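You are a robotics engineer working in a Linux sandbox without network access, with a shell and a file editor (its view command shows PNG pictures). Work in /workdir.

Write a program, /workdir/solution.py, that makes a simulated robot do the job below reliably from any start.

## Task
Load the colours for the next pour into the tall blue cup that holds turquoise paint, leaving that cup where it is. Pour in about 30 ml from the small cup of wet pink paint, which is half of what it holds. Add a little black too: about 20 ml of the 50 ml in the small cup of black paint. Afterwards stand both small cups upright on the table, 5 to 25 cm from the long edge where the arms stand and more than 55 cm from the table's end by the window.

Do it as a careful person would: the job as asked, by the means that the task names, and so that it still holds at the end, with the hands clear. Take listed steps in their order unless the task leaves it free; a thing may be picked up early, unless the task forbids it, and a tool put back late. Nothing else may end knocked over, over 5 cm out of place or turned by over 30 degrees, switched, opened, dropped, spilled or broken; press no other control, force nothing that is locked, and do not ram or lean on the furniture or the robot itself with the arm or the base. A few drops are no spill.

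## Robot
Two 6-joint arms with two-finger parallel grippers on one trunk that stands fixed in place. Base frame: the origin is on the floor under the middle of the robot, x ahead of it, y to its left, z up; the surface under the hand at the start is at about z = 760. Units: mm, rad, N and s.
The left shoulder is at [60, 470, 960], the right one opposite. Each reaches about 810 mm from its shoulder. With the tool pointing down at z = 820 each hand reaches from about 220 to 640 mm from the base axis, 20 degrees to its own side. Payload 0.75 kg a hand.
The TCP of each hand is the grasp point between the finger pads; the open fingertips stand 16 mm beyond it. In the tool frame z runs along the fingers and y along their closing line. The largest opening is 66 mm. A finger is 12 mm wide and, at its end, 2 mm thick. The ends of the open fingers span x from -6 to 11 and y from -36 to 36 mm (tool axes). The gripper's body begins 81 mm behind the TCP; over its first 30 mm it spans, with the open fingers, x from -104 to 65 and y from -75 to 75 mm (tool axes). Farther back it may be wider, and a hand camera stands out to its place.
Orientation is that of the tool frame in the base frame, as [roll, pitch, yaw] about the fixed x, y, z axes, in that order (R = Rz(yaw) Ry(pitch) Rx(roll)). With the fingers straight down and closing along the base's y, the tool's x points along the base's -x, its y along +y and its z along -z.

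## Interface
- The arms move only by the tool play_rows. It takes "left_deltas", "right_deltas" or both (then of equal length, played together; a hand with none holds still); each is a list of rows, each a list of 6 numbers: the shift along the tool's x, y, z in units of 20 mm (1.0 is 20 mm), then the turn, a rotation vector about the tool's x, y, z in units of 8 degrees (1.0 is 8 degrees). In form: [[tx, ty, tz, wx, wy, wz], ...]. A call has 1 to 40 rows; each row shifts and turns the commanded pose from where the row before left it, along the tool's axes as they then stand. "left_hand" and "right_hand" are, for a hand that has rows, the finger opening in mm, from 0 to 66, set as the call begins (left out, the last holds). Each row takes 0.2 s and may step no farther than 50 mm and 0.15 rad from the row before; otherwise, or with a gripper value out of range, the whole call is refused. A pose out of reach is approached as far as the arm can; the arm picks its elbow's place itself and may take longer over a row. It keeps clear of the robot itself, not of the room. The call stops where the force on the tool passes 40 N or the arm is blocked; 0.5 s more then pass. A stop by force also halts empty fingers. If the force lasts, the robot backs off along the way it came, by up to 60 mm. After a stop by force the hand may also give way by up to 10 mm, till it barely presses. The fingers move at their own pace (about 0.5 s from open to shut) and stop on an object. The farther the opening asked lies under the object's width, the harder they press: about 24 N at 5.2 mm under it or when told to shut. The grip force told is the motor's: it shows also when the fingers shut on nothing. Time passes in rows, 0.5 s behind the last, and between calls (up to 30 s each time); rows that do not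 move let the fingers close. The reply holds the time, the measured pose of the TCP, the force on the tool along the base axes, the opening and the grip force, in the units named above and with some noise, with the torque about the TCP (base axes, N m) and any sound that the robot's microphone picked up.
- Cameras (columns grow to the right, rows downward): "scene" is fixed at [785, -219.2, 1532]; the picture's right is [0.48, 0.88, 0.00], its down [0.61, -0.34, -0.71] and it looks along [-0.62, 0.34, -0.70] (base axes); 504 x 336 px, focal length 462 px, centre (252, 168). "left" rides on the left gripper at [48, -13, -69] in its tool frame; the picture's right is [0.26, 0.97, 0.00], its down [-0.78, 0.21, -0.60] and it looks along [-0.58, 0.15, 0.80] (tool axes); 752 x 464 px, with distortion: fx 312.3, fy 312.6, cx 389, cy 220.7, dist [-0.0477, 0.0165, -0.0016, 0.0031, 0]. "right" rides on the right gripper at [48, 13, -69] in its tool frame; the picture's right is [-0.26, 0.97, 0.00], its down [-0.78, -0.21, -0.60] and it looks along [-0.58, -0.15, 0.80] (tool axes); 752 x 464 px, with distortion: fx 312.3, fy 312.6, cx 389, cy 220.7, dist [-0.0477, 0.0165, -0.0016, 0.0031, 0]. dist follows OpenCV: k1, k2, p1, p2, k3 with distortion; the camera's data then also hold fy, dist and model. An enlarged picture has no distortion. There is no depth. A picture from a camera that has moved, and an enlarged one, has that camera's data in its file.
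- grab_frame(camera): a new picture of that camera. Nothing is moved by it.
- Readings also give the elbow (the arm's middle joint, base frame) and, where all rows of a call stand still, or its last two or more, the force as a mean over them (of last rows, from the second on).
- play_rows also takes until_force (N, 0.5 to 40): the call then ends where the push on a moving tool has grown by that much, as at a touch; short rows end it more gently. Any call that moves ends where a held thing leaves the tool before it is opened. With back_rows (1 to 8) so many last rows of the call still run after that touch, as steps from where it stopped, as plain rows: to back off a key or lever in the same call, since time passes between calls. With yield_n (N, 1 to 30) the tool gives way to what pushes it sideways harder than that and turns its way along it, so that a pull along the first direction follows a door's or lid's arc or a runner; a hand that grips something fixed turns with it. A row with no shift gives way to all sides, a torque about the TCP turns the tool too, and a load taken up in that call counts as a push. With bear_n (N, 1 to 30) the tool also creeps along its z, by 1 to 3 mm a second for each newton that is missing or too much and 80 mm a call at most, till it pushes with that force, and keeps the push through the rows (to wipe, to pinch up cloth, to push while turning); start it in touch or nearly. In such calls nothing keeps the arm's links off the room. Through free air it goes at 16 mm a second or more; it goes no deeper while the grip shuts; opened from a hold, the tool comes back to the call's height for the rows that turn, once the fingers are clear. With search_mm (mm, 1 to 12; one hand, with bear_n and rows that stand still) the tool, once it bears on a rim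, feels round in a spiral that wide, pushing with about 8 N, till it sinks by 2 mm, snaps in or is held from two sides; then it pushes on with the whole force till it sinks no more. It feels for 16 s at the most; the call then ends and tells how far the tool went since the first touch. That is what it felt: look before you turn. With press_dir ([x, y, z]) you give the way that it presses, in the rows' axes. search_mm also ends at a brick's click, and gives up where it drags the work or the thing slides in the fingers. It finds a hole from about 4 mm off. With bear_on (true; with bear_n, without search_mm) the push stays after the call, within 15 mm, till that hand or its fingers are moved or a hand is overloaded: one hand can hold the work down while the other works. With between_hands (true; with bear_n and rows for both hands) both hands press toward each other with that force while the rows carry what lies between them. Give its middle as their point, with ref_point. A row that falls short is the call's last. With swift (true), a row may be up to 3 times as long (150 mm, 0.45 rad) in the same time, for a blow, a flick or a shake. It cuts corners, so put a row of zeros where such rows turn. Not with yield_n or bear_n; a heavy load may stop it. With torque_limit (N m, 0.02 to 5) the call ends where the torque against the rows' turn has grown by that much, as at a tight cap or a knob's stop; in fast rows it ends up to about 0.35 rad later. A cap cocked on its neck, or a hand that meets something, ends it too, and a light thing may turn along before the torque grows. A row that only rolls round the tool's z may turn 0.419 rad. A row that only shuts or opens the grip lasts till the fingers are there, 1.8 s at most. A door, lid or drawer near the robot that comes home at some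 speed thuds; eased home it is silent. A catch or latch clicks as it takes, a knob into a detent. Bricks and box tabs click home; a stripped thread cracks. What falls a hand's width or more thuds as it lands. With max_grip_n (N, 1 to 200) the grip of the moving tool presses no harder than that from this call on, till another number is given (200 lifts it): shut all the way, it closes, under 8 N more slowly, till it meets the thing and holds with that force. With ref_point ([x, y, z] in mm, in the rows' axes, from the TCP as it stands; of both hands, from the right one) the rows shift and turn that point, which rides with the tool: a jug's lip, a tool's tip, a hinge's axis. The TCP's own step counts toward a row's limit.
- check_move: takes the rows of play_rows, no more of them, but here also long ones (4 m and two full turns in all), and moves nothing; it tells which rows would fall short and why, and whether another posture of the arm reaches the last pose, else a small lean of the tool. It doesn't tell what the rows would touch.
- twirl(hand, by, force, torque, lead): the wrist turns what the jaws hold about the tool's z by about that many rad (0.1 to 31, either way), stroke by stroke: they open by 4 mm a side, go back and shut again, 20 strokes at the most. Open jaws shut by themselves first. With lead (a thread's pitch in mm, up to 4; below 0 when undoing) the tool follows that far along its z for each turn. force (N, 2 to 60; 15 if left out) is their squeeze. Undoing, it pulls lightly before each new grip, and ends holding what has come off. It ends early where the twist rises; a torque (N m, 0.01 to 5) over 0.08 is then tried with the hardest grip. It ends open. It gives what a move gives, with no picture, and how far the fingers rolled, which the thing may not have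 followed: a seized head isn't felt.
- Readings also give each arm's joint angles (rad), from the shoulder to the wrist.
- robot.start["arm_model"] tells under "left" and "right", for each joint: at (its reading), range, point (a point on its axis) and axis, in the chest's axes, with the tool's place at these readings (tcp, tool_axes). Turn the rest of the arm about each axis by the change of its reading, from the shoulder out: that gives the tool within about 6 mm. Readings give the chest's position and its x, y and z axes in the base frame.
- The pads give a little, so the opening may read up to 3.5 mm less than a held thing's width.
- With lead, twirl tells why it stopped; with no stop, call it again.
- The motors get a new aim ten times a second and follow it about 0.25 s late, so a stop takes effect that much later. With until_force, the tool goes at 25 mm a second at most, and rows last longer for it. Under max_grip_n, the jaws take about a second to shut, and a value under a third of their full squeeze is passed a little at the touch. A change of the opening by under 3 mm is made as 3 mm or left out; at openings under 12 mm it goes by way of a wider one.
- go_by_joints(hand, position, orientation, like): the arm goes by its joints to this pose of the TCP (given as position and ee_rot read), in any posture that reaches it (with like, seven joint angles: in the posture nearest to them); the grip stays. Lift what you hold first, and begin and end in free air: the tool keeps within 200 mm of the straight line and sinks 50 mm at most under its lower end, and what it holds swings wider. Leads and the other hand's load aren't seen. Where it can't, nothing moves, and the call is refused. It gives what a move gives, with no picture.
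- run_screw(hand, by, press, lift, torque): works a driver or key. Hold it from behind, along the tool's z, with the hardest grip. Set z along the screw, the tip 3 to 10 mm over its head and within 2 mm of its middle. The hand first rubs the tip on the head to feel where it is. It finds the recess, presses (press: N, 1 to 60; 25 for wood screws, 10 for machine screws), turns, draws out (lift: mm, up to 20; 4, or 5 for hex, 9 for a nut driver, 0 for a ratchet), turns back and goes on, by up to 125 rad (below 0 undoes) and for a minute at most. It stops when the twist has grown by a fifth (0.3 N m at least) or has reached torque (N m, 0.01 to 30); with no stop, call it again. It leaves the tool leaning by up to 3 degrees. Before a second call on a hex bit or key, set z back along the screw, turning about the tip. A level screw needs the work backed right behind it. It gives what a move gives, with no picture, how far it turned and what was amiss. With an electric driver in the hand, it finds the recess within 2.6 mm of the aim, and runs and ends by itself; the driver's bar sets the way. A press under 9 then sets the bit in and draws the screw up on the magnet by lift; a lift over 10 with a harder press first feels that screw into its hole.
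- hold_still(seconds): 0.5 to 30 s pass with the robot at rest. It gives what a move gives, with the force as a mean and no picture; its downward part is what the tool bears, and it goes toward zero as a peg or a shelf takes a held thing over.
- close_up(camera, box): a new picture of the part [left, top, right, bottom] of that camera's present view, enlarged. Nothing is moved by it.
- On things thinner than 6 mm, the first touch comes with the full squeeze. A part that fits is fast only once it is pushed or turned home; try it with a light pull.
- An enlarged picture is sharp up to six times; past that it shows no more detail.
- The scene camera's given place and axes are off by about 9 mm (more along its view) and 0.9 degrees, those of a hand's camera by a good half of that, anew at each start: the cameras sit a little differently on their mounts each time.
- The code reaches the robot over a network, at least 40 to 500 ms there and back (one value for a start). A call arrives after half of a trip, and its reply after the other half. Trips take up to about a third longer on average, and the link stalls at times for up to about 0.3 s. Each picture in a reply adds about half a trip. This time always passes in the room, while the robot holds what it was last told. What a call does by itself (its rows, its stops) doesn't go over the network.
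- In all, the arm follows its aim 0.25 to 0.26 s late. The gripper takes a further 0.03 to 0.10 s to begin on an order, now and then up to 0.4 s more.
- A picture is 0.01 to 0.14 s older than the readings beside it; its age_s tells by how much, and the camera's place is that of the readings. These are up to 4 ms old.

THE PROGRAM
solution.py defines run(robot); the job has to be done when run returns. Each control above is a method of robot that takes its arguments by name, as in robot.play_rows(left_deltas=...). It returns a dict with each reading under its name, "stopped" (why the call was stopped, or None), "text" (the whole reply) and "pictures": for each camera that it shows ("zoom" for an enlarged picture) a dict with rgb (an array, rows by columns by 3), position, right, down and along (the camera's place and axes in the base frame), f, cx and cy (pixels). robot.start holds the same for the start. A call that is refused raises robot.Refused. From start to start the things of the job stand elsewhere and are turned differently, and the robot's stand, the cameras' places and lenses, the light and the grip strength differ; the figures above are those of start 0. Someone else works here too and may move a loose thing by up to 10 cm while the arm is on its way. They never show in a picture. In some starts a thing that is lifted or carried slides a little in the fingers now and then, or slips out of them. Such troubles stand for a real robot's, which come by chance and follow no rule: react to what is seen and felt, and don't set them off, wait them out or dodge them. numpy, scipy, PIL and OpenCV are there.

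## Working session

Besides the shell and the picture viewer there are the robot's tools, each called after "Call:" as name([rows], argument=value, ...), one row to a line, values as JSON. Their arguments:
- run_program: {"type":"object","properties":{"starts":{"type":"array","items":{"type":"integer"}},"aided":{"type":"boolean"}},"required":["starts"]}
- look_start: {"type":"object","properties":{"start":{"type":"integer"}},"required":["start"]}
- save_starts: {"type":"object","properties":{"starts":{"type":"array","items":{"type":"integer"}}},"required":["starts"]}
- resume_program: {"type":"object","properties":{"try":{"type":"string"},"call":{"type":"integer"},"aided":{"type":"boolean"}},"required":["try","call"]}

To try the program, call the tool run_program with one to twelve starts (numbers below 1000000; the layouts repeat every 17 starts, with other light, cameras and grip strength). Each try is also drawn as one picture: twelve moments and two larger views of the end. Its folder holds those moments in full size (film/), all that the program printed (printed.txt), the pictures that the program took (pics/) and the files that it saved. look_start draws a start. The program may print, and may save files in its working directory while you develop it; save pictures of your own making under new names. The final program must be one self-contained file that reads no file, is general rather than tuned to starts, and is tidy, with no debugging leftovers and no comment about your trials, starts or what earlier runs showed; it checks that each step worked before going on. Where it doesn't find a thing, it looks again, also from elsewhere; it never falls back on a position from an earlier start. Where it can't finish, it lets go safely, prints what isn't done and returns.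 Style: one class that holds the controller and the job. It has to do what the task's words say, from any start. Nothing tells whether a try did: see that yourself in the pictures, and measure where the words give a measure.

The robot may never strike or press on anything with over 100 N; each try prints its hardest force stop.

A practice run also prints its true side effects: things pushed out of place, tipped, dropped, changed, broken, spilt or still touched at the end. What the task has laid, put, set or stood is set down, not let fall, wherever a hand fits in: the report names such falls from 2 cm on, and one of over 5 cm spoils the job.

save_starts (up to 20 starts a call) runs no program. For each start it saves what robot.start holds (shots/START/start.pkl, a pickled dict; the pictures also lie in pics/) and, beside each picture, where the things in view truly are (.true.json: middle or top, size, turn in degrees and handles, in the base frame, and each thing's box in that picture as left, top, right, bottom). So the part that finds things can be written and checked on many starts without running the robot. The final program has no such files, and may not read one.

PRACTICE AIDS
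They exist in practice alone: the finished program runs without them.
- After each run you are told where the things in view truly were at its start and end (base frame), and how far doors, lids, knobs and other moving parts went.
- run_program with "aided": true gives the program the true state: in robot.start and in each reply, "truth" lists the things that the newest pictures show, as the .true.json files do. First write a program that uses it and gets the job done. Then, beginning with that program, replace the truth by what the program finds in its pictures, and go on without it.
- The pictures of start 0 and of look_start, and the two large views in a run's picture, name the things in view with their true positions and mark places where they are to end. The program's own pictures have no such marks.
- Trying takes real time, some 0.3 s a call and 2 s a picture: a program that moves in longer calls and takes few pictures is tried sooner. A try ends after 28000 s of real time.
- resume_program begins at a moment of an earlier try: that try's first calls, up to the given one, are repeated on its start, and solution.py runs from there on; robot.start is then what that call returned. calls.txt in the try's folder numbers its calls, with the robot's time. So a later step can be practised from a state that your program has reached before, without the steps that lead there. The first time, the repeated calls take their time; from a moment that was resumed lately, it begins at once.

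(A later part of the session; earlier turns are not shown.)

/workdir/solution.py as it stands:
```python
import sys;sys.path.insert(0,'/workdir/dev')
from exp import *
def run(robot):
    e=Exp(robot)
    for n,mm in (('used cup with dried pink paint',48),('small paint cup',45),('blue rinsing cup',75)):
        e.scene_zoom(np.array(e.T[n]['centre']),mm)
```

```bash
cd /workdir; cat dev/p1_arm.py; cat dev/p3_plan.py
```

```text
    # ------------------------------------------------------------------ the arms

    def act(self, name, **arguments):
        try:
            reply = getattr(self.robot, name)(**arguments)
        except self.robot.Refused as refusal:
            raise self.Trouble(f"{name} was refused: {refusal}") from None
        self.state.update(reply)
        return reply

    def pose(self, hand):
        return (np.array(self.state[hand + "_position"], float),
                Rotation.from_euler("xyz", self.state[hand + "_ee_rot"]).as_matrix())

    def branch(self, hand):
        return 1 if self.state[hand + "_joint angles"][5] >= 0 else -1

    @staticmethod
    def rows(start, places, axes):
        """The steps of play_rows that lead from a pose through these poses."""
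        places = np.concatenate([start[0][None], places])
        axes = np.concatenate([start[1][None], axes])
        back = np.swapaxes(axes[:-1], 1, 2)
        shifts = (back @ np.diff(places, axis=0)[..., None])[..., 0]
        turns = np.degrees(Rotation.from_matrix(back @ axes[1:]).as_rotvec())
        return np.hstack([shifts / 20, turns / 8]).tolist()

    def play(self, hand, rows, **options):
        for first in range(0, len(rows), 40):
            reply = self.act("play_rows", **{hand + "_deltas": rows[first:first + 40]}, **options)
            if reply["stopped"] or "out of reach" in reply["text"]:
                self.command[hand] = self.pose(hand)
                raise self.Trouble(f"the {hand} hand didn't get there: {reply['stopped'] or 'out of reach'}")

    def follow(self, hand, places, axes, speed=100.0, spin=25.0):
        """Moves through poses at so many mm and degrees a second, leading each joint by its friction."""
        here = self.pose(hand)
        places = np.concatenate([here[0][None], np.reshape(places, (-1, 3))])
        axes = np.concatenate([here[1][None], np.reshape(axes, (-1, 3, 3))])
        turns = Rotation.from_matrix(np.swapaxes(axes[:-1], 1, 2) @ axes[1:]).as_rotvec()
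        seconds = np.maximum(np.linalg.norm(np.diff(places, axis=0), axis=1) / speed,
                             np.degrees(np.linalg.norm(turns, axis=1)) / spin)
        seconds = np.concatenate([[0], np.cumsum(seconds + 1e-6)])
        count = int(np.ceil(seconds[-1] / 0.2)) + 1
        pace = np.minimum(np.minimum(np.arange(count), np.arange(count)[::-1]) + 1, 2)
        at = np.interp(np.cumsum(pace) / pace.sum() * seconds[-1], seconds, np.arange(len(seconds)))
        leg = np.minimum(at.astype(int), len(turns) - 1)
        part = (at - leg)[:, None]
        branch = self.branch(hand)
        wanted = self.inverse(hand, places[leg] + part * (places[leg + 1] - places[leg]),
                              axes[leg] @ Rotation.from_rotvec(part * turns[leg]).as_matrix(), branch)
        before = self.inverse(hand, *here, branch)
        lead = np.clip(self.inverse(hand, *self.command[hand], branch) - before, -0.08, 0.08)
        commands = []
        for q in wanted:
            needed = np.where(q > before, np.maximum(lead, LEAD_UP), np.minimum(lead, LEAD_DOWN))
            lead = lead + (needed - lead) * np.minimum(np.abs(q - before) / 0.004, 0.7)
            commands.append(q + lead)
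            before = q
        places, axes, _ = self.forward(hand, np.array(commands))
        rows = self.rows(self.command[hand], places, axes)
        self.command[hand] = (places[-1], axes[-1])
        self.play(hand, rows)

    def settle(self, hand, place, axes, within=2.0, tries=4):
        """Corrects what the soft joints have left over."""
        for _ in range(tries):
            here, facing = self.pose(hand)
            off = Rotation.from_matrix(facing.T @ axes).magnitude()
            if np.linalg.norm(here - place) < within and off < 0.006 * within:
                return
            self.follow(hand, place, axes, speed=40.0)

    def swing(self, hand, place, axes, branch=1):
        """Takes an empty hand to a pose high over the table, in any posture."""
        q = self.inverse(hand, place, axes, branch)
        if hand == "left":
            q = q * [-1, 1, 1, -1, 1, -1]
        reply = self.act("go_by_joints", hand=hand, position=place.tolist(), like=np.insert(q, 2, 0).tolist(),
                         orientation=Rotation.from_matrix(axes).as_euler("xyz").tolist())
        self.command[hand] = (place, axes)
        if reply["stopped"]:
            self.command[hand] = self.pose(hand)
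            raise self.Trouble(f"the {hand} arm was stopped: {reply['stopped']}")

    def park(self, hand):
        place, axes = self.shoulder[hand] + [220, 0, 150], self.turn(1, np.pi)
        if np.linalg.norm(self.pose(hand)[0] - place) > 30:
            self.swing(hand, place, axes)

    def fingers(self, hand, opening, rows=4):
        self.play(hand, [[0.0] * 6] * rows, **{hand + "_hand": float(opening)}, max_grip_n=GRIP_FORCE)

    def wait(self, seconds):
        self.act("hold_still", seconds=float(seconds))

    # ------------------------------------------------------------------ planning

    @staticmethod
    def hand_balls(opening):
        """The gripper as balls in the tool frame: x, y, z, radius. The fingers come first."""
        finger = [(1, 12, 5), (5, -5, 9), (10, -28, 14), (16, -52, 20), (14, -72, 20)]
        balls = [(PAD_MIDDLE, side * (opening / 2 + out), z, r) for side in (-1, 1) for out, z, r in finger]
        balls += [(x, y, -96, 20) for x in (-18, 25) for y in (-57, -20, 20, 57)]
        balls += [(48, 0, -82, 24), (-82, -10, -104, 26), (-82, 10, -104, 26), (-45, 0, -130, 28),
                  (0, 0, -140, 40), (0, 0, -WRIST, 40)]
        return np.array(balls, float)

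    def cup_balls(self, grip):
        """The held cup's wall as small balls in the tool frame."""
        top, foot, height = CUPS[grip.kind]
        share, angle = self.grid(np.linspace(0, 1, 4), np.arange(12) * np.pi / 6).T
        wall = (top + (foot - top) * share)[:, None] * self.heading(angle) - np.outer(share * height, UP)
        return np.column_stack([(wall - grip.place) @ grip.axes, np.ones(len(wall))])

    def planned_grip(self, kind, hand, slope, branch):
        """A grip: the tool's place and axes in the cup's frame, whose origin is the rim's middle."""
        c, s = np.cos(slope), np.sin(slope)
        axes = np.array([[s, 0, c], [0, -1, 0], [c, 0, -s]])
        return SimpleNamespace(kind=kind, hand=hand, branch=branch, axes=axes,
                               place=-GRIP_DEPTH * UP - PAD_MIDDLE * axes[:, 0])

    @staticmethod
    def holding(grip, rims, frames):
        """Tool poses that put the cup's rim and frame there."""
        places = rims + frames @ grip.place
        return places, np.broadcast_to(frames @ grip.axes, places.shape + (3,))

    def room(self, points, radii, ignore):
        """How far these balls stay from the robot's stand, the cups and the clutter."""
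        gap = np.linalg.norm(np.maximum(np.maximum(STAND[0] - points, points - STAND[1]), 0), axis=-1)
        posts = [(rim, CUPS[kind][0]) for kind, rim in self.rims.items() if kind not in ignore]
        posts += [(shoulder, 100.0) for shoulder in self.shoulder.values()]
        for top, radius in posts:
            aside = np.hypot(points[..., 0] - top[0], points[..., 1] - top[1]) - radius
            gap = np.minimum(gap, np.hypot(np.maximum(aside, 0), np.maximum(points[..., 2] - top[2], 0)))
        if self.clutter is not None:
            aside = self.lookup(self.clutter.distance, self.on_table(points) / self.clutter.cell - self.clutter.corner)
            gap = np.minimum(gap, np.hypot(aside, np.maximum(points[..., 2] - TABLE_Z - CLUTTER_HEIGHT, 0)))
        return (gap - radii).min(-1)

    def ease(self, grip, places, axes, loaded, ignore=()):
        """How comfortable paths (..., poses) are: under 0 impossible, 1 with room to spare everywhere."""
        q = self.inverse(grip.hand, places, axes, grip.branch)
        free = np.minimum(q - self.limits[0], self.limits[1] - q).min(-1)
        ease = np.minimum((free - 0.08) / 0.35, (np.abs(q[..., 4]) - 0.18) / 0.35)
        ease = np.minimum(ease, (q[..., 2] - LEAN - 0.25) / 0.5).min(-1)
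        ease = np.where(np.abs(np.diff(q, axis=-2)).max((-1, -2), initial=0) > 1.6, -1.0, ease)
        possible = ease > 0
        balls = np.vstack([self.hand_balls(54), self.cup_balls(grip)]) if loaded else self.hand_balls(OPEN)
        places, axes = places[possible], axes[possible]
        wrist = places - WRIST * axes[..., 2]
        elbow = self.forward(grip.hand, q[possible])[2]
        forearm = wrist[..., None, :] + np.array([[0.2], [0.4], [0.6]]) * (elbow - wrist)[..., None, :]
        points = np.concatenate([places[..., None, :] + balls[:, :3] @ np.swapaxes(axes, -1, -2), forearm], -2)
        gap = self.room(points, np.append(balls[:, 3], [30] * 3), (grip.kind, *ignore)).min(-1)
        ease[possible] = np.minimum(ease[possible], np.maximum((gap - 6) / 30, -0.5))
        return np.minimum(ease, 1 + 0.1 * (ease - 1))

    def approach(self, grip, rim, yaw):
        """Poses of the open hand on its way to a standing cup, from high over it to round it."""
        frames = self.turn(2, yaw)[..., None, :, :]
        stages = np.array([[-15, 0, 270], [-15, 0, 150], [-25, 0, 70], [-26, 0, 4], [0, 0, 0]], float)
        places, axes = self.holding(grip, rim[..., None, :] + (frames @ stages[..., None])[..., 0], frames)
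        reach = (places - WRIST * axes[..., 2] - self.shoulder[grip.hand])[..., 0, :]
        out = np.linalg.norm(reach[..., :2], axis=-1, keepdims=True)
        excess = np.maximum(out - np.sqrt(550**2 - reach[..., 2:]**2), 0)
        places[..., 0, :2] -= reach[..., :2] / out * excess
        return places, axes

    def carry(self, grip, start, yaw, end, end_yaw):
        """Poses that take an upright cup from one place and yaw to another at carrying height."""
        share = np.linspace(0, 1, 9)
        rims = start + share[:, None] * (end - start)
        rims[:, 2] = TABLE_Z + CARRY_HEIGHT + CUPS[grip.kind][2]
        turned = (end_yaw - yaw + np.pi) % (2 * np.pi) - np.pi
        return self.holding(grip, rims, self.turn(2, yaw + share * turned))

    def pouring(self, grip, blue, yaw, side, tilts):
        """Poses that tilt the cup over the blue one; side is the lip's angle in the cup's frame."""
        lip = CUPS[grip.kind][0] * self.heading(side)
        balls = np.vstack([self.hand_balls(54), self.cup_balls(grip)])
        frames = self.turn(1, TILTS) @ self.turn(2, -side)
        points = (grip.place + balls[:, :3] @ grip.axes.T - lip) @ np.swapaxes(frames, 1, 2)
        aside = np.maximum(np.hypot(points[..., 0] + LIP_PAST_MIDDLE, points[..., 1]) - CUPS["blue"][0] - 5, 0)
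        over = (balls[:, 3] + POUR_GAP)**2 - aside**2
        heights = np.where(over > 0, np.sqrt(np.abs(over)) - points[..., 2], 0).max(1)
        heights = np.interp(tilts, TILTS, np.maximum.accumulate(heights[::-1])[::-1])
        way = np.asarray(yaw + side)[..., None]
        frames = self.turn(2, way) @ self.turn(1, tilts) @ self.turn(2, -side)
        lips = blue + LIP_PAST_MIDDLE * self.heading(way) + heights[:, None] * UP
        return self.holding(grip, lips - frames @ lip, frames)

    def plan_pour(self, grip, rim, yaws, merits):
        """The best way to pour from a cup taken up at one of these yaws: merit, yaw, pouring yaw, side."""
        blue, options = self.rims["blue"], []
        turns = np.radians(np.arange(-180, 180, 5))
        for side in np.radians([-120, -105, -90, -75, -45, -30, -15, 0, 15, 30, 45, 75, 90, 105, 120]):
            ease = self.ease(grip, *self.pouring(grip, blue, turns, side, TILTS), True, ["blue"])
            for i, j in itertools.product(np.flatnonzero(merits > 0), np.flatnonzero(ease > 0)):
                turned = abs((turns[j] - yaws[i] + np.pi) % (2 * np.pi) - np.pi)
                worst = min(merits[i], ease[j])
                merit = np.sqrt(worst) + 0.1 * (merits[i] + ease[j]) - 0.05 * turned - 0.1 * abs(side)
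                options.append((merit, worst, yaws[i], turns[j], side))
        best = None
        for merit, worst, yaw, turn, side in sorted(options, reverse=True)[:400]:
            if best and merit <= best[0]:
                break
            places, axes = self.carry(grip, rim, yaw, blue - CUPS[grip.kind][0] * self.heading(turn + side), turn)
            ease = self.ease(grip, places[None], axes[None], True)[0]
            if ease > 0:
                merit -= max(np.sqrt(worst) - np.sqrt(ease), 0)
                best = max(best or (-np.inf,), (merit, yaw, turn, side))
        return best

    def plan_pick(self, kind):
        """The best grip and yaw for taking up a cup in order to pour from it."""
        rim, plans = self.rims[kind], []
        yaws = np.radians(np.arange(-180, 180, 7.5))
        for hand, slope, branch in itertools.product(self.shoulder, (48, 54, 60), (1, -1)):
            grip = self.planned_grip(kind, hand, np.radians(slope), branch)
            merits = self.ease(grip, *self.approach(grip, rim, yaws), False)
            plan = self.plan_pour(grip, rim, yaws, merits) if merits.max() > 0 else None
            if plan:
                plans.append((plan[0] - 0.01 * abs(slope - 54), grip, *plan[1:]))
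        return sorted(plans, key=lambda plan: -plan[0])
```

```bash
cd /workdir; cat dev/vis.py; cat dev/exp.py; cat dev/m.py dev/q.sh; cat tmp/feas.py | head -40; cat tmp/pl.py
```

```text
import numpy as np,cv2,json,glob
from scipy.optimize import least_squares
from kin import *
def cam_of(p):
    c=dict(p);c['o']=np.array(p['position'],float);A=np.array([p['right'],p['down'],p['along']],float);u,_,v=np.linalg.svd(A);c['A']=u@v
    c['img']=np.asarray(p['rgb'],np.float32);return c
def load_pic(path):
    p=json.load(open(path[:-4]+'.json'));p['rgb']=cv2.imread(path)[...,::-1].copy();return cam_of(p)
def project(c,X):
    d=(X-c['o'])@c['A'].T;z=np.maximum(d[...,2],1e-3);x,y=d[...,0]/z,d[...,1]/z
    if c.get('dist') is not None:
        k1,k2,p1,p2,k3=c['dist'];r=np.minimum(x*x+y*y,4);k=1+r*(k1+r*(k2+r*k3))
        x,y=x*k+2*p1*x*y+p2*(r+2*x*x),y*k+p1*(r+2*y*y)+2*p2*x*y
    return np.stack([c['cx']-.5+c['f']*x,c['cy']-.5+c.get('fy',c['f'])*y],-1)
def sample(img,uv):
    uv=np.clip(uv,-1e4,1e4).astype(np.float32);return cv2.remap(img,uv[...,0],uv[...,1],cv2.INTER_LINEAR,borderMode=cv2.BORDER_REPLICATE)
def inside(c,uv,m=2):
    h,w=c['img'].shape[:2];return (uv[...,0]>m)&(uv[...,0]<w-1-m)&(uv[...,1]>m)&(uv[...,1]<h-1-m)
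def draw(c,curves,path=None,k=1):
    im=cv2.resize(np.ascontiguousarray(c['rgb'][...,::-1]),None,fx=k,fy=k,interpolation=cv2.INTER_CUBIC)
    for X,col in curves:
        for u in project(c,X).reshape(-1,2):
            if np.abs(u).max()<5000: cv2.circle(im,tuple(int(v) for v in (u+.5)*k),1,col,-1)
    if path: cv2.imwrite(path,im)
    return im
def lookup(img,uv):
    h,w=img.shape[:2];i=np.rint(uv).astype(int);return img[np.clip(i[...,1],0,h-1),np.clip(i[...,0],0,w-1)]
def ring(centre,radius,axis=UP,n=48):
    a=np.cross(axis,[.1,.9,.2]);a/=np.linalg.norm(a);t=np.arange(n)*2*np.pi/n
    return np.asarray(centre)[...,None,:]+radius*(np.cos(t)[:,None]*a+np.sin(t)[:,None]*np.cross(axis,a))
def normals(uv):
    t=np.roll(uv,-1,-2)-np.roll(uv,1,-2);return t[...,::-1]*[1,-1]/(np.linalg.norm(t,axis=-1,keepdims=True)+1e-9)
def edge_field(c,sigma,floor=2.):
    g=cv2.GaussianBlur(c['img'],(0,0),max(.6,sigma/2));gx,gy=cv2.Sobel(g,-1,1,0)/8,cv2.Sobel(g,-1,0,1)/8
    J=cv2.GaussianBlur(np.stack([(gx*gx-gy*gy).mean(-1),(2*gx*gy).mean(-1),(gx*gx+gy*gy).mean(-1)],-1),(0,0),sigma)
    return J[...,:2]/(J[...,2:]+floor**2)
def curve_score(c,F,X):
    uv=project(c,X);n=normals(uv);f=lookup(F,uv)
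    return (f[...,0]*(n[...,0]**2-n[...,1]**2)+f[...,1]*2*n[...,0]*n[...,1])*inside(c,uv)
def edge_points(c,X,reach,sigma):
    uv=project(c,X);n=normals(uv);of=np.linspace(-reach,reach,41);t=n[:,::-1]*[1,-1]
    g=cv2.GaussianBlur(c['img'],(0,0),sigma);at=uv[:,None]+n[:,None]*of[:,None]
    d=sum(sample(g,at+n[:,None]*.5+t[:,None]*k)-sample(g,at-n[:,None]*.5+t[:,None]*k) for k in (-2,0,2))/3
    e=np.sqrt((d*d).mean(-1));k=(e*np.exp(-.5*(of/reach)**2)).argmax(1)
    return at[np.arange(len(k)),k],n,e[np.arange(len(k)),k]*inside(c,uv,reach)*(k>0)*(k<40)
def fit_curve(c,curve,x0,slack,reaches=(5,3,2),sigma=.8,use=None):
    x=np.array(x0,float)
    for reach in reaches:
        X=curve(x);p,n,e=edge_points(c,X,reach,sigma);w=np.clip(e/3-.3,0,1)
        if use is not None: w=w*use(x,X)
        res=lambda y:np.r_[((project(c,curve(y))-p)*n).sum(1)*w,(y-x0)/slack]
        x=least_squares(res,x,loss='cauchy',f_scale=.8,x_scale=slack,max_nfev=20).x
    r=np.abs(((project(c,curve(x))-p)*n).sum(1))
    return x,float(np.mean((r<1.2)&(w>.3)))
def find_rim(c,guess,radius,span=40,depth=15):
    dist=(guess-c['o'])@c['A'][2];px=c['f']/dist;step=max(radius/16,1/px)
    g=np.arange(-span,span+.1,step);C=guess+np.stack(np.meshgrid(g,g,np.linspace(-depth,depth,5)),-1).reshape(-1,3)
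    s=curve_score(c,edge_field(c,max(1,.5*step*px)),ring(C,radius,n=32)).mean(-1);best=C[s.argmax()]
    x,q=fit_curve(c,lambda x:ring(x,radius,n=96),best,np.array([5,5,10.]),reaches=(max(3,1.5*step*px),max(2.5,.7*step*px),2))
    return x,q,s.max()
def finger_outline(w):
    t=np.linspace(.08,1,12)[:,None];o=[]
    for s in (-1,1):
        a=np.array([-.7,s*w/2,16.]);b=np.array([9.3,s*w/2,16.]);c=np.array([9.3,s*(w/2+1.6),16.])
        o+=[a+t*np.array([-4.8,0,-25]),a+(.1+.8*t)*(b-a),c+t*np.array([5.05,s*10.8,-25])]
    return np.array(o)
def mount_error(c,P,R,w):
    c=dict(c,A=c['A']@R,o=(c['o']-P)@R);g=cv2.GaussianBlur(c['img'].max(-1),(0,0),1);X=finger_outline(w)
    uv=project(c,X);t=uv[:,-1]-uv[:,0];n=t[:,::-1]*[1,-1]/np.linalg.norm(t,axis=1,keepdims=True)
    n*=np.sign((n*(uv.mean(1)-np.repeat(uv.reshape(2,-1,2).mean(1),3,0))).sum(1))[:,None];n=np.repeat(n,12,0);X=X.reshape(-1,3)
    d=np.zeros(3)
    for span,step,off in ((14,1.,3),(1.5,.25,1.2)):
        G=d+np.stack(np.meshgrid(*[np.arange(-span,span+.01,step)]*3),-1).reshape(-1,3)
        uv=project(c,X[None]-G[:,None]);a,b=sample(g,uv+off*n),sample(g,uv-off*n);sc=np.clip((a-b)/(a+b+10),-.2,.5)
        k=sc.mean(1).argmax();d=G[k]
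    return d,float((sc[k]>.08).mean())
CUPS={'pink':(31.,21.,60.),'black':(28.,19.,55.),'blue':(44.,31.,110.)};WALL=.6
def bore(k,d):
    t,f,h=CUPS[k];return t-WALL-(t-f)*d/h
def volume(k,d):
    h=CUPS[k][2]-1;a,b=bore(k,d),bore(k,h);return np.pi*(h-d)*(a*a+a*b+b*b)/3000
def keeps(k,th):
    h=CUPS[k][2]-1;d=(np.arange(100)+.5)*h/100;r=bore(k,d);u=np.clip((bore(k,0)-d/np.tan(th))/r,-1,1)
    return (r*r*(np.arccos(u)-u*np.sqrt(1-u*u))).mean()*h/1000
def lean(a,t):
    v=a+np.stack([t[...,0],t[...,1],0*t[...,0]],-1);return v/np.linalg.norm(v,axis=-1,keepdims=True)
def shore(k,c,ax,d,up,n=64):
    e=np.cross(ax,[.1,.9,.2]);e/=np.linalg.norm(e,axis=-1,keepdims=True);t=np.arange(n)*2*np.pi/n
    u=np.cos(t)[:,None]*e[...,None,:]+np.sin(t)[:,None]*np.cross(ax,e)[...,None,:]
    top,f,h=CUPS[k];s=(top-f)/h;d=np.asarray(d)[...,None];g=(u*up[...,None,:]).sum(-1)/(ax*up).sum(-1)[...,None]
    dd=(d+g*bore(k,0))/(1+g*s)
    return c-ax[...,None,:]*dd[...,None]+u*bore(k,dd)[...,None]
def read_cup(cam,k,c0,ax0,up,drange,free=.12):
    top=CUPS[k][0]-WALL/2
    c,q,s=find_rim(cam,c0,top,8,6);F=edge_field(cam,1.5,1.)
    ax=ax0
    for it in range(2):
        x,q=fit_curve(cam,lambda x:ring(x[:3],top,lean(ax,x[3:]),128),np.r_[c,0,0],np.array([5,5,5,.02,.02]) if it else np.array([5,5,5,.2,.2]),reaches=(8,5,3),sigma=1.5);c=x[:3]
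        if it==0: rimax=lean(ax,x[3:])
        g=np.arange(-free,free+.001,.02);G=np.stack(np.meshgrid(g,g,np.arange(*drange,.5)),-1).reshape(-1,3)
        if it==0:
            A=lean(rimax,G[:,:2]);S=curve_score(cam,F,shore(k,c,A,G[:,2],np.broadcast_to(up,A.shape),48)).mean(-1);j=S.argmax();ax,d=A[j],G[j,2]
            prof=S.reshape(-1,len(np.arange(*drange,.5))).max(0)
        y,ql=fit_curve(cam,lambda y:shore(k,c,lean(ax,y[:2]),y[2],up,128),np.r_[0,0,d],np.array([.1,.1,3]),reaches=(3,2),sigma=1.);ax,d=lean(ax,y[:2]),y[2]
    return c,ax,d,q,ql,rimax,prof
import pickle,numpy as np
from kin import *
np.set_printoptions(precision=1,suppress=True,linewidth=200)
class Log:
    def __init__(s,robot):
        s.r=robot;s.start=robot.start;s.Refused=robot.Refused;s.n=0;s.f=open('log.pkl','wb');s.put('start',{},robot.start)
    def put(s,name,kw,r):
        d={k:v for k,v in r.items() if k!='pictures'};d['pictures']={c:{k:v for k,v in p.items() if k!='rgb'} for c,p in r.get('pictures',{}).items()}
        pickle.dump((s.n,name,kw,d),s.f);s.f.flush()
    def __getattr__(s,name):
        def call(**kw):
            s.n+=1;r=getattr(s.r,name)(**kw);s.put(name,kw,r);return r
        return call
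def load(path):
    f=open(path+'/log.pkl','rb');o=[]
    while True:
        try:o.append(pickle.load(f))
        except EOFError:return o
class Exp:
    def __init__(s,robot):
        s.robot=Log(robot);s.st=dict(robot.start);s.cmd={h:s.pose(h) for h in SH};s.T={}
        s.note(robot.start)
    def note(s,r):
        s.st.update(r)
        for t in r.get('truth',[]): s.T[t['name']]={k:t.get(k) for k in t if k not in ('name','size','box','foot_top_z')}
        if r.get('stopped'): print('STOP',r['stopped'])
        if 'out of reach' in r['text']: raise SystemExit([l for l in r['text'].split('\n') if 'out of reach' in l])
        return r
    def pose(s,h): return np.array(s.st[h+'_position']),Rot.from_euler('xyz',s.st[h+'_ee_rot']).as_matrix()
    def joints(s,h,P,R,br):
        q,_=ik(h,P,R,br)
        s.note(s.robot.go_by_joints(hand=h,position=list(map(float,P)),orientation=list(map(float,Rot.from_matrix(R).as_euler('xyz'))),like=like(h,q)))
        s.cmd[h]=(P,R);s.rep(h,P,R)
    def rep(s,h,P,R):
        p,r=s.pose(h);print(s.robot.n,s.st['clock'],'err',p-P,np.degrees(Rot.from_matrix(r@R.T).as_rotvec()),'F',s.st[h+'_ft_force'],s.st[h+'_width'],s.st[h+'_gripper_force'])
    def go(s,h,poses,mm=20,deg=5,still=0,**kw):
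        rows=[];p,r=s.cmd[h]
        for P,R in poses:
            w=Rot.from_matrix(r.T@R).as_rotvec();n=max(1,int(np.ceil(max(np.linalg.norm(P-p)/mm,np.degrees(np.linalg.norm(w))/deg))))
            d=(P-p)/n
            for k in range(n):
                rows.append([float(v) for v in (*(r.T@d/20),*(np.degrees(w/n)/8))]);r=r@Rot.from_rotvec(w/n).as_matrix()
            p,r=P,R
        rows+=[[0.]*6]*still
        for k in range(0,len(rows),40): s.note(s.robot.play_rows(**{h+'_deltas':rows[k:k+40]},**kw))
        s.cmd[h]=(p,r);s.rep(h,p,r)
    def shot(s,c): return s.note(s.robot.grab_frame(camera=c))['pictures'][c]
    def zoom(s,c,box): return s.note(s.robot.close_up(camera=c,box=[int(v) for v in box]))['pictures']['zoom']
    def scene_zoom(s,P,mm):
        c=s.robot.start['pictures']['scene'];d=P-c['position'];z=d@c['along'];u=c['cx']+c['f']*d@c['right']/z;v=c['cy']+c['f']*d@c['down']/z;k=mm*c['f']/z
        return s.zoom('scene',[max(0,u-1.5*k),max(0,v-k),min(504,u+1.5*k),min(336,v+k)])
import sys,cv2,numpy as np,glob
# usage: m.py run cols width n1 n2 ...
run=glob.glob(f'runs/{sys.argv[1]}*')[0];cols=int(sys.argv[2]);w=int(sys.argv[3]);ims=[]
fs=sorted(glob.glob(run+'/pics/*.png'))
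for n in sys.argv[4:]:
    f=[x for x in fs if x.split('/')[-1].startswith(n.zfill(3))][0]
    im=cv2.imread(f);im=cv2.resize(im,(w,int(w*im.shape[0]/im.shape[1])),interpolation=cv2.INTER_AREA)
    o=np.zeros((int(w*.667)+1,w,3),np.uint8);o[:im.shape[0]]=im[:o.shape[0]];cv2.putText(o,n,(4,18),0,.6,(0,255,255),2);ims.append(o)
while len(ims)%cols: ims.append(ims[0]*0)
cv2.imwrite('tmp/a.png',np.vstack([np.hstack(ims[i:i+cols]) for i in range(0,len(ims),cols)]))
ls -d /workdir/runs/* | tail -${1:-12} | xargs -n1 basename | tr '\n' ' '
import sys;sys.path.insert(0,'dev')
from kin import *
import pickle,json
def truth(i):
    T={}
    for c in ['scene','left','right']:
        for t in json.load(open(f'shots/{i}/pics/000_{c}.true.json'))['things']: T[t['name']]=t
    return [np.array(T[n]['centre'],float) for n in ['used cup with dried pink paint','small paint cup','blue rinsing cup']]
if __name__=='__main__':
  s=pickle.load(open('shots/0/start.pkl','rb'))
  for h in SH:
    print(like(h,ik(h,np.array(s[h+'_position']),Rot.from_euler('xyz',s[h+'_ee_rot']).as_matrix(),1)[0]),s[h+'_joint angles'])
  phi=np.radians(50);G=grip_axes(phi)
  for i in range(17):
    pk,bk,bl=truth(i)
    for nm,c in (('pink',pk),('black',bk)):
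      out=[]
      for h in SH:
        for br in (1,-1):
          al=np.radians(np.arange(-180,180,10.))
          R=(rz(al)@G)[:,None].repeat(3,1)
          P=np.array([c[0],c[1],790])+np.stack([-50*heading(al)+UP*60,0*heading(al),UP*150+0*heading(al)],1)
          mg,qg=margin(h,P,R,br)
          if mg.max()<0: continue
          for psi in np.radians([-90,-60,-30,0,30,60,90]):
            th=np.radians([0,15,30,45,55,65,75])
            be=al+psi
            C=rz(be)[:,None]@ry(th)[None]@rz(-psi)
            lip=np.array([bl[0],bl[1],870])-20*heading(be)[:,None]+UP*np.array([85,70,55,42,40,40,40])[:,None]
            P2=lip-C@(30*heading(psi)+UP*28)
            mp,qp=margin(h,P2,C@G,br)
            side=np.sign(qg[:,-1,3])[:,None]==np.sign(qp[:,0,3])[None]
            m=np.where(side&(np.abs(qg[:,-1,None,5]-qp[None,:,0,5])<2),np.minimum(mg[:,None],mp[None]),-1)
            a,b=np.unravel_index(m.argmax(),m.shape)
            if m[a,b]>0: out.append((h[0],round(np.degrees(psi)),m[a,b]))
      best={}
      for h,p,m in out: best[(h,p)]=max(best.get((h,p),0),m)
      print(i,nm,' '.join(f'{h}{p}:{m:.2f}' for (h,p),m in sorted(best.items())))
import sys,time;sys.path.insert(0,'dev');sys.path.insert(0,'tmp')
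from core import *
from feas import truth
import pickle
for i in range(17):
    s=pickle.load(open(f'shots/{i}/start.pkl','rb'));j=PaintLoader(SimpleNamespace(start=s))
    for k,c in zip(('pink','black','blue'),truth(i)): j.rims[k]=np.array([c[0],c[1],760+CUPS[k][2]])
    for k in ('pink','black'):
        t=time.time();P=j.plan_pick(k)
        print(i,k,'%.1fs'%(time.time()-t),[(round(float(m),2),g.hand[0],round(np.degrees(np.arcsin(g.axes[0,0]))),g.branch,*[round(np.degrees(v)) for v in a]) for m,g,*a in P[:2]])
```

View /workdir/tmp/scenes0.png

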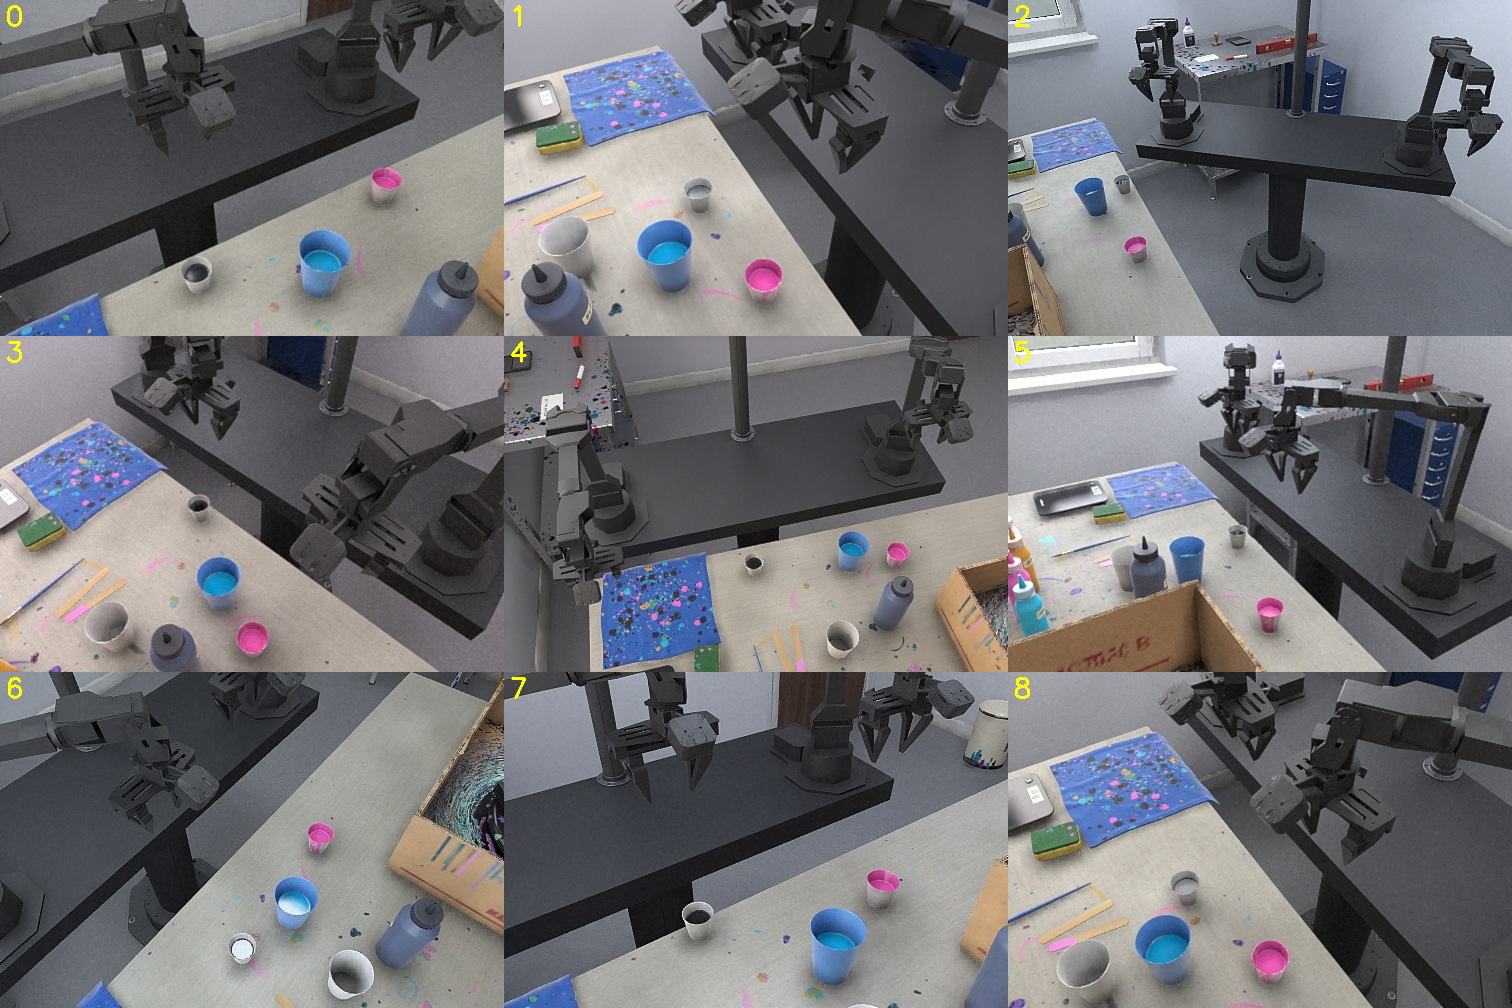

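```bash
cd /workdir; ls runs/006_start0 runs/006_start0/pics runs/007_start1/pics; cat runs/006_start0/calls.txt | head -80; cat shots/0/pics/000_scene.true.json | head -c 4000
```

```text
runs/006_start0:
calls.txt
film
film.png
log.pkl
pics
printed.txt
solution.py

runs/006_start0/pics:
000_left.json
000_left.png
000_right.json
000_right.png
000_scene.json
000_scene.png
005_left.json
005_left.png
006_left.json
006_left.png
008_left.json
008_left.png
010_left.json
010_left.png
013_left.json
013_left.png
014_zoom.json
014_zoom.png
016_left.json
016_left.png
019_left.json
019_left.png
021_left.json
021_left.png
022_zoom.json
022_zoom.png
025_left.json
025_left.png
026_zoom.json
026_zoom.png
028_left.json
028_left.png
029_zoom.json
029_zoom.png
031_left.json
031_left.png
033_zoom.json
033_zoom.png
035_left.json
035_left.png
037_left.json
037_left.png
038_zoom.json
038_zoom.png
041_left.json
041_left.png
043_left.json
043_left.png
044_zoom.json
044_zoom.png
046_left.json
046_left.png
049_left.json
049_left.png
050_zoom.json
050_zoom.png
052_left.json
052_left.png
054_left.json
054_left.png
055_zoom.json
055_zoom.png
058_left.json
058_left.png
060_left.json
060_left.png
061_zoom.json
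061_zoom.png
064_left.json
064_left.png
066_left.json
066_left.png
067_zoom.json
067_zoom.png
070_left.json
070_left.png
071_zoom.json
071_zoom.png

runs/007_start1/pics:
000_left.json
000_left.png
000_right.json
000_right.png
000_scene.json
000_scene.png
001_zoom.json
001_zoom.png
002_zoom.json
002_zoom.png
003_zoom.json
003_zoom.png
1 2.0 s go_by_joints
2 3.6 s go_by_joints
3 6.0 s play_rows
4 6.1 s grab_frame
5 6.6 s grab_frame
6 8.5 s play_rows
7 8.6 s grab_frame
8 10.7 s play_rows
9 10.8 s grab_frame
10 12.7 s play_rows
11 12.8 s grab_frame
12 13.0 s close_up
13 15.7 s play_rows
14 15.8 s grab_frame
15 20.1 s play_rows
16 20.2 s grab_frame
17 24.6 s play_rows
18 24.7 s grab_frame
19 24.9 s close_up
20 28.4 s play_rows
21 28.4 s grab_frame
22 28.6 s close_up
23 31.2 s play_rows
24 31.3 s grab_frame
25 31.5 s close_up
26 33.3 s play_rows
27 33.4 s grab_frame
28 33.6 s close_up
29 36.2 s hold_still
30 36.3 s grab_frame
31 38.1 s play_rows
32 38.2 s grab_frame
33 38.4 s close_up
34 41.0 s hold_still
35 41.1 s grab_frame
36 42.9 s play_rows
37 43.0 s grab_frame
38 43.2 s close_up
39 45.8 s hold_still
40 45.9 s grab_frame
41 47.7 s play_rows
42 47.8 s grab_frame
43 48.0 s close_up
44 50.6 s hold_still
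45 50.7 s grab_frame
46 52.5 s play_rows
47 52.6 s grab_frame
48 52.7 s close_up
49 55.4 s hold_still
50 55.5 s grab_frame
51 58.1 s play_rows
52 58.2 s grab_frame
53 58.3 s close_up
54 61.0 s hold_still
55 61.0 s grab_frame
56 65.3 s play_rows
57 65.4 s grab_frame
58 65.5 s close_up
59 69.0 s play_rows
60 69.1 s grab_frame
61 69.2 s close_up
{"time_s": 0.0, "things": [{"name": "used cup with dried pink paint", "centre": [337.0, 358.0, 790.0], "size": [63.0, 61.0, 61.0], "yaw": -115.0, "tilt": 0, "foot_top_z": [760.0, 821.0], "box": [372, 168, 402, 204]}, {"name": "blue rinsing cup", "centre": [447.0, 109.0, 815.0], "size": [89.0, 87.0, 110.0], "yaw": 21.0, "tilt": 0, "foot_top_z": [760.0, 870.0], "box": [299, 230, 351, 298]}, {"name": "table front edge", "top": [405.0, 500.0, 760.0], "size": [1240.0, 250.0], "yaw": -90.0}, {"name": "small paint cup", "centre": [337.0, -91.0, 788.0], "size": [57.0, 56.0, 56.0], "yaw": -13.0, "tilt": 0, "foot_top_z": [760.0, 816.0], "box": [181, 256, 212, 294]}, {"name": "black paint bottle nozzle cap", "centre": [627.0, 200.0, 978.0], "size": [51.0, 51.0, 46.0], "yaw": -105.0, "tilt": 0, "foot_top_z": [955.0, 1001.0], "box": [438, 260, 479, 297]}, {"name": "black paint bottle", "centre": [627.0, 200.0, 864.0], "size": [75.0, 75.0, 208.0], "yaw": -105.0, "tilt": 0, "foot_top_z": [760.0, 968.0], "box": [400, 270, 477, 336]}]}
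```

```bash
cd /workdir; python dev/m.py 006 3 560 5 8 13 16 19 21 28 41 52 58 64 70; cat runs/006_start0/solution.py
```

```text
import sys;sys.path.insert(0,'/workdir/dev')
from exp import *
from vis import *
def run(robot):
    e=Exp(robot);h='left';N='used cup with dried pink paint';c=np.array(e.T[N]['centre']);c[2]=820;bl=np.array(e.T['blue rinsing cup']['centre']);bl[2]=870
    al=np.radians(-100);G=grip_axes(np.radians(50));R=rz(al)@G;f=heading(al)
    e.joints('right',np.array([280,-470,1100.]),ry(np.pi),1)
    e.joints(h,c+UP*230,R,1)
    e.go(h,[(c-f*20+UP*110,R)],still=2);cam=cam_of(e.shot(h));D,q=mount_error(cam,*e.pose(h),66);print('mount',D,q)
    def look():
        cam=cam_of(e.shot(h));cam['o']=cam['o']+e.pose(h)[1]@D;return cam
    def servo(T,R,tol=1.5,n=4,**kw):
        for k in range(n):
            p,r=e.pose(h);cp,cr=e.cmd[h]
            if k and np.linalg.norm(T-p)<tol: break
            e.go(h,[(cp+T-p,R@r.T@cr)],still=1,**kw)
    c,q,s=find_rim(look(),c,30.3);print('rim',c,q,s)
    e.go(h,[(c-f*40+UP*35,R)],still=2);c,q,s=find_rim(look(),c,30.3,15,6);print('rim',c,q,s)
    grip=lambda:c-UP*27-R[:,0]*4
    servo(grip()-f*24+UP*6,R,tol=2,mm=10);c,q,s=find_rim(look(),c,30.3,10,4);print('rim',c,q,s)
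    servo(grip(),R,mm=6);c,q,s=find_rim(look(),c,30.3,8,4);print('rim',c,q,s,e.pose(h)[0]-grip())
    e.scene_zoom(c,100)
    e.go(h,[],still=6,left_hand=0,max_grip_n=8);c2,q,s=find_rim(look(),c,30.3,8,4);print('rim',c2,q,s,e.T[N])
    p,r=e.cmd[h];e.go(h,[(p+UP*160,r)],mm=10,still=2);look();print(e.T[N],e.pose(h)[0])
    psi=np.radians(-30);be=al+psi
    def pose(th):
        C=rz(be)@ry(np.radians(th))@rz(-psi);lip=bl-18*heading(be)+UP*np.interp(th,[0,45,65],[90,42,35])
        return lip-C@(30*heading(psi)+UP*27+G[:,0]*4),C@G
    e.go(h,[pose(0)],mm=15,still=2);b,q,s=find_rim(look(),bl,43.3);print('blue',b,q,s,e.T[N],e.pose(h)[0]);e.scene_zoom(bl+UP*40,120)
    last=0
    for th in (20,35,42,48,52,56,60,45,20,0):
        e.go(h,[pose(t) for t in np.linspace(last,th,5)[1:]],mm=8,deg=2,still=2);last=th
        look();print('TH',th,e.T[N],e.pose(h)[0]);e.scene_zoom(bl+UP*20,70)
        if 42<=th<=60: e.note(e.robot.hold_still(seconds=2));look()
```

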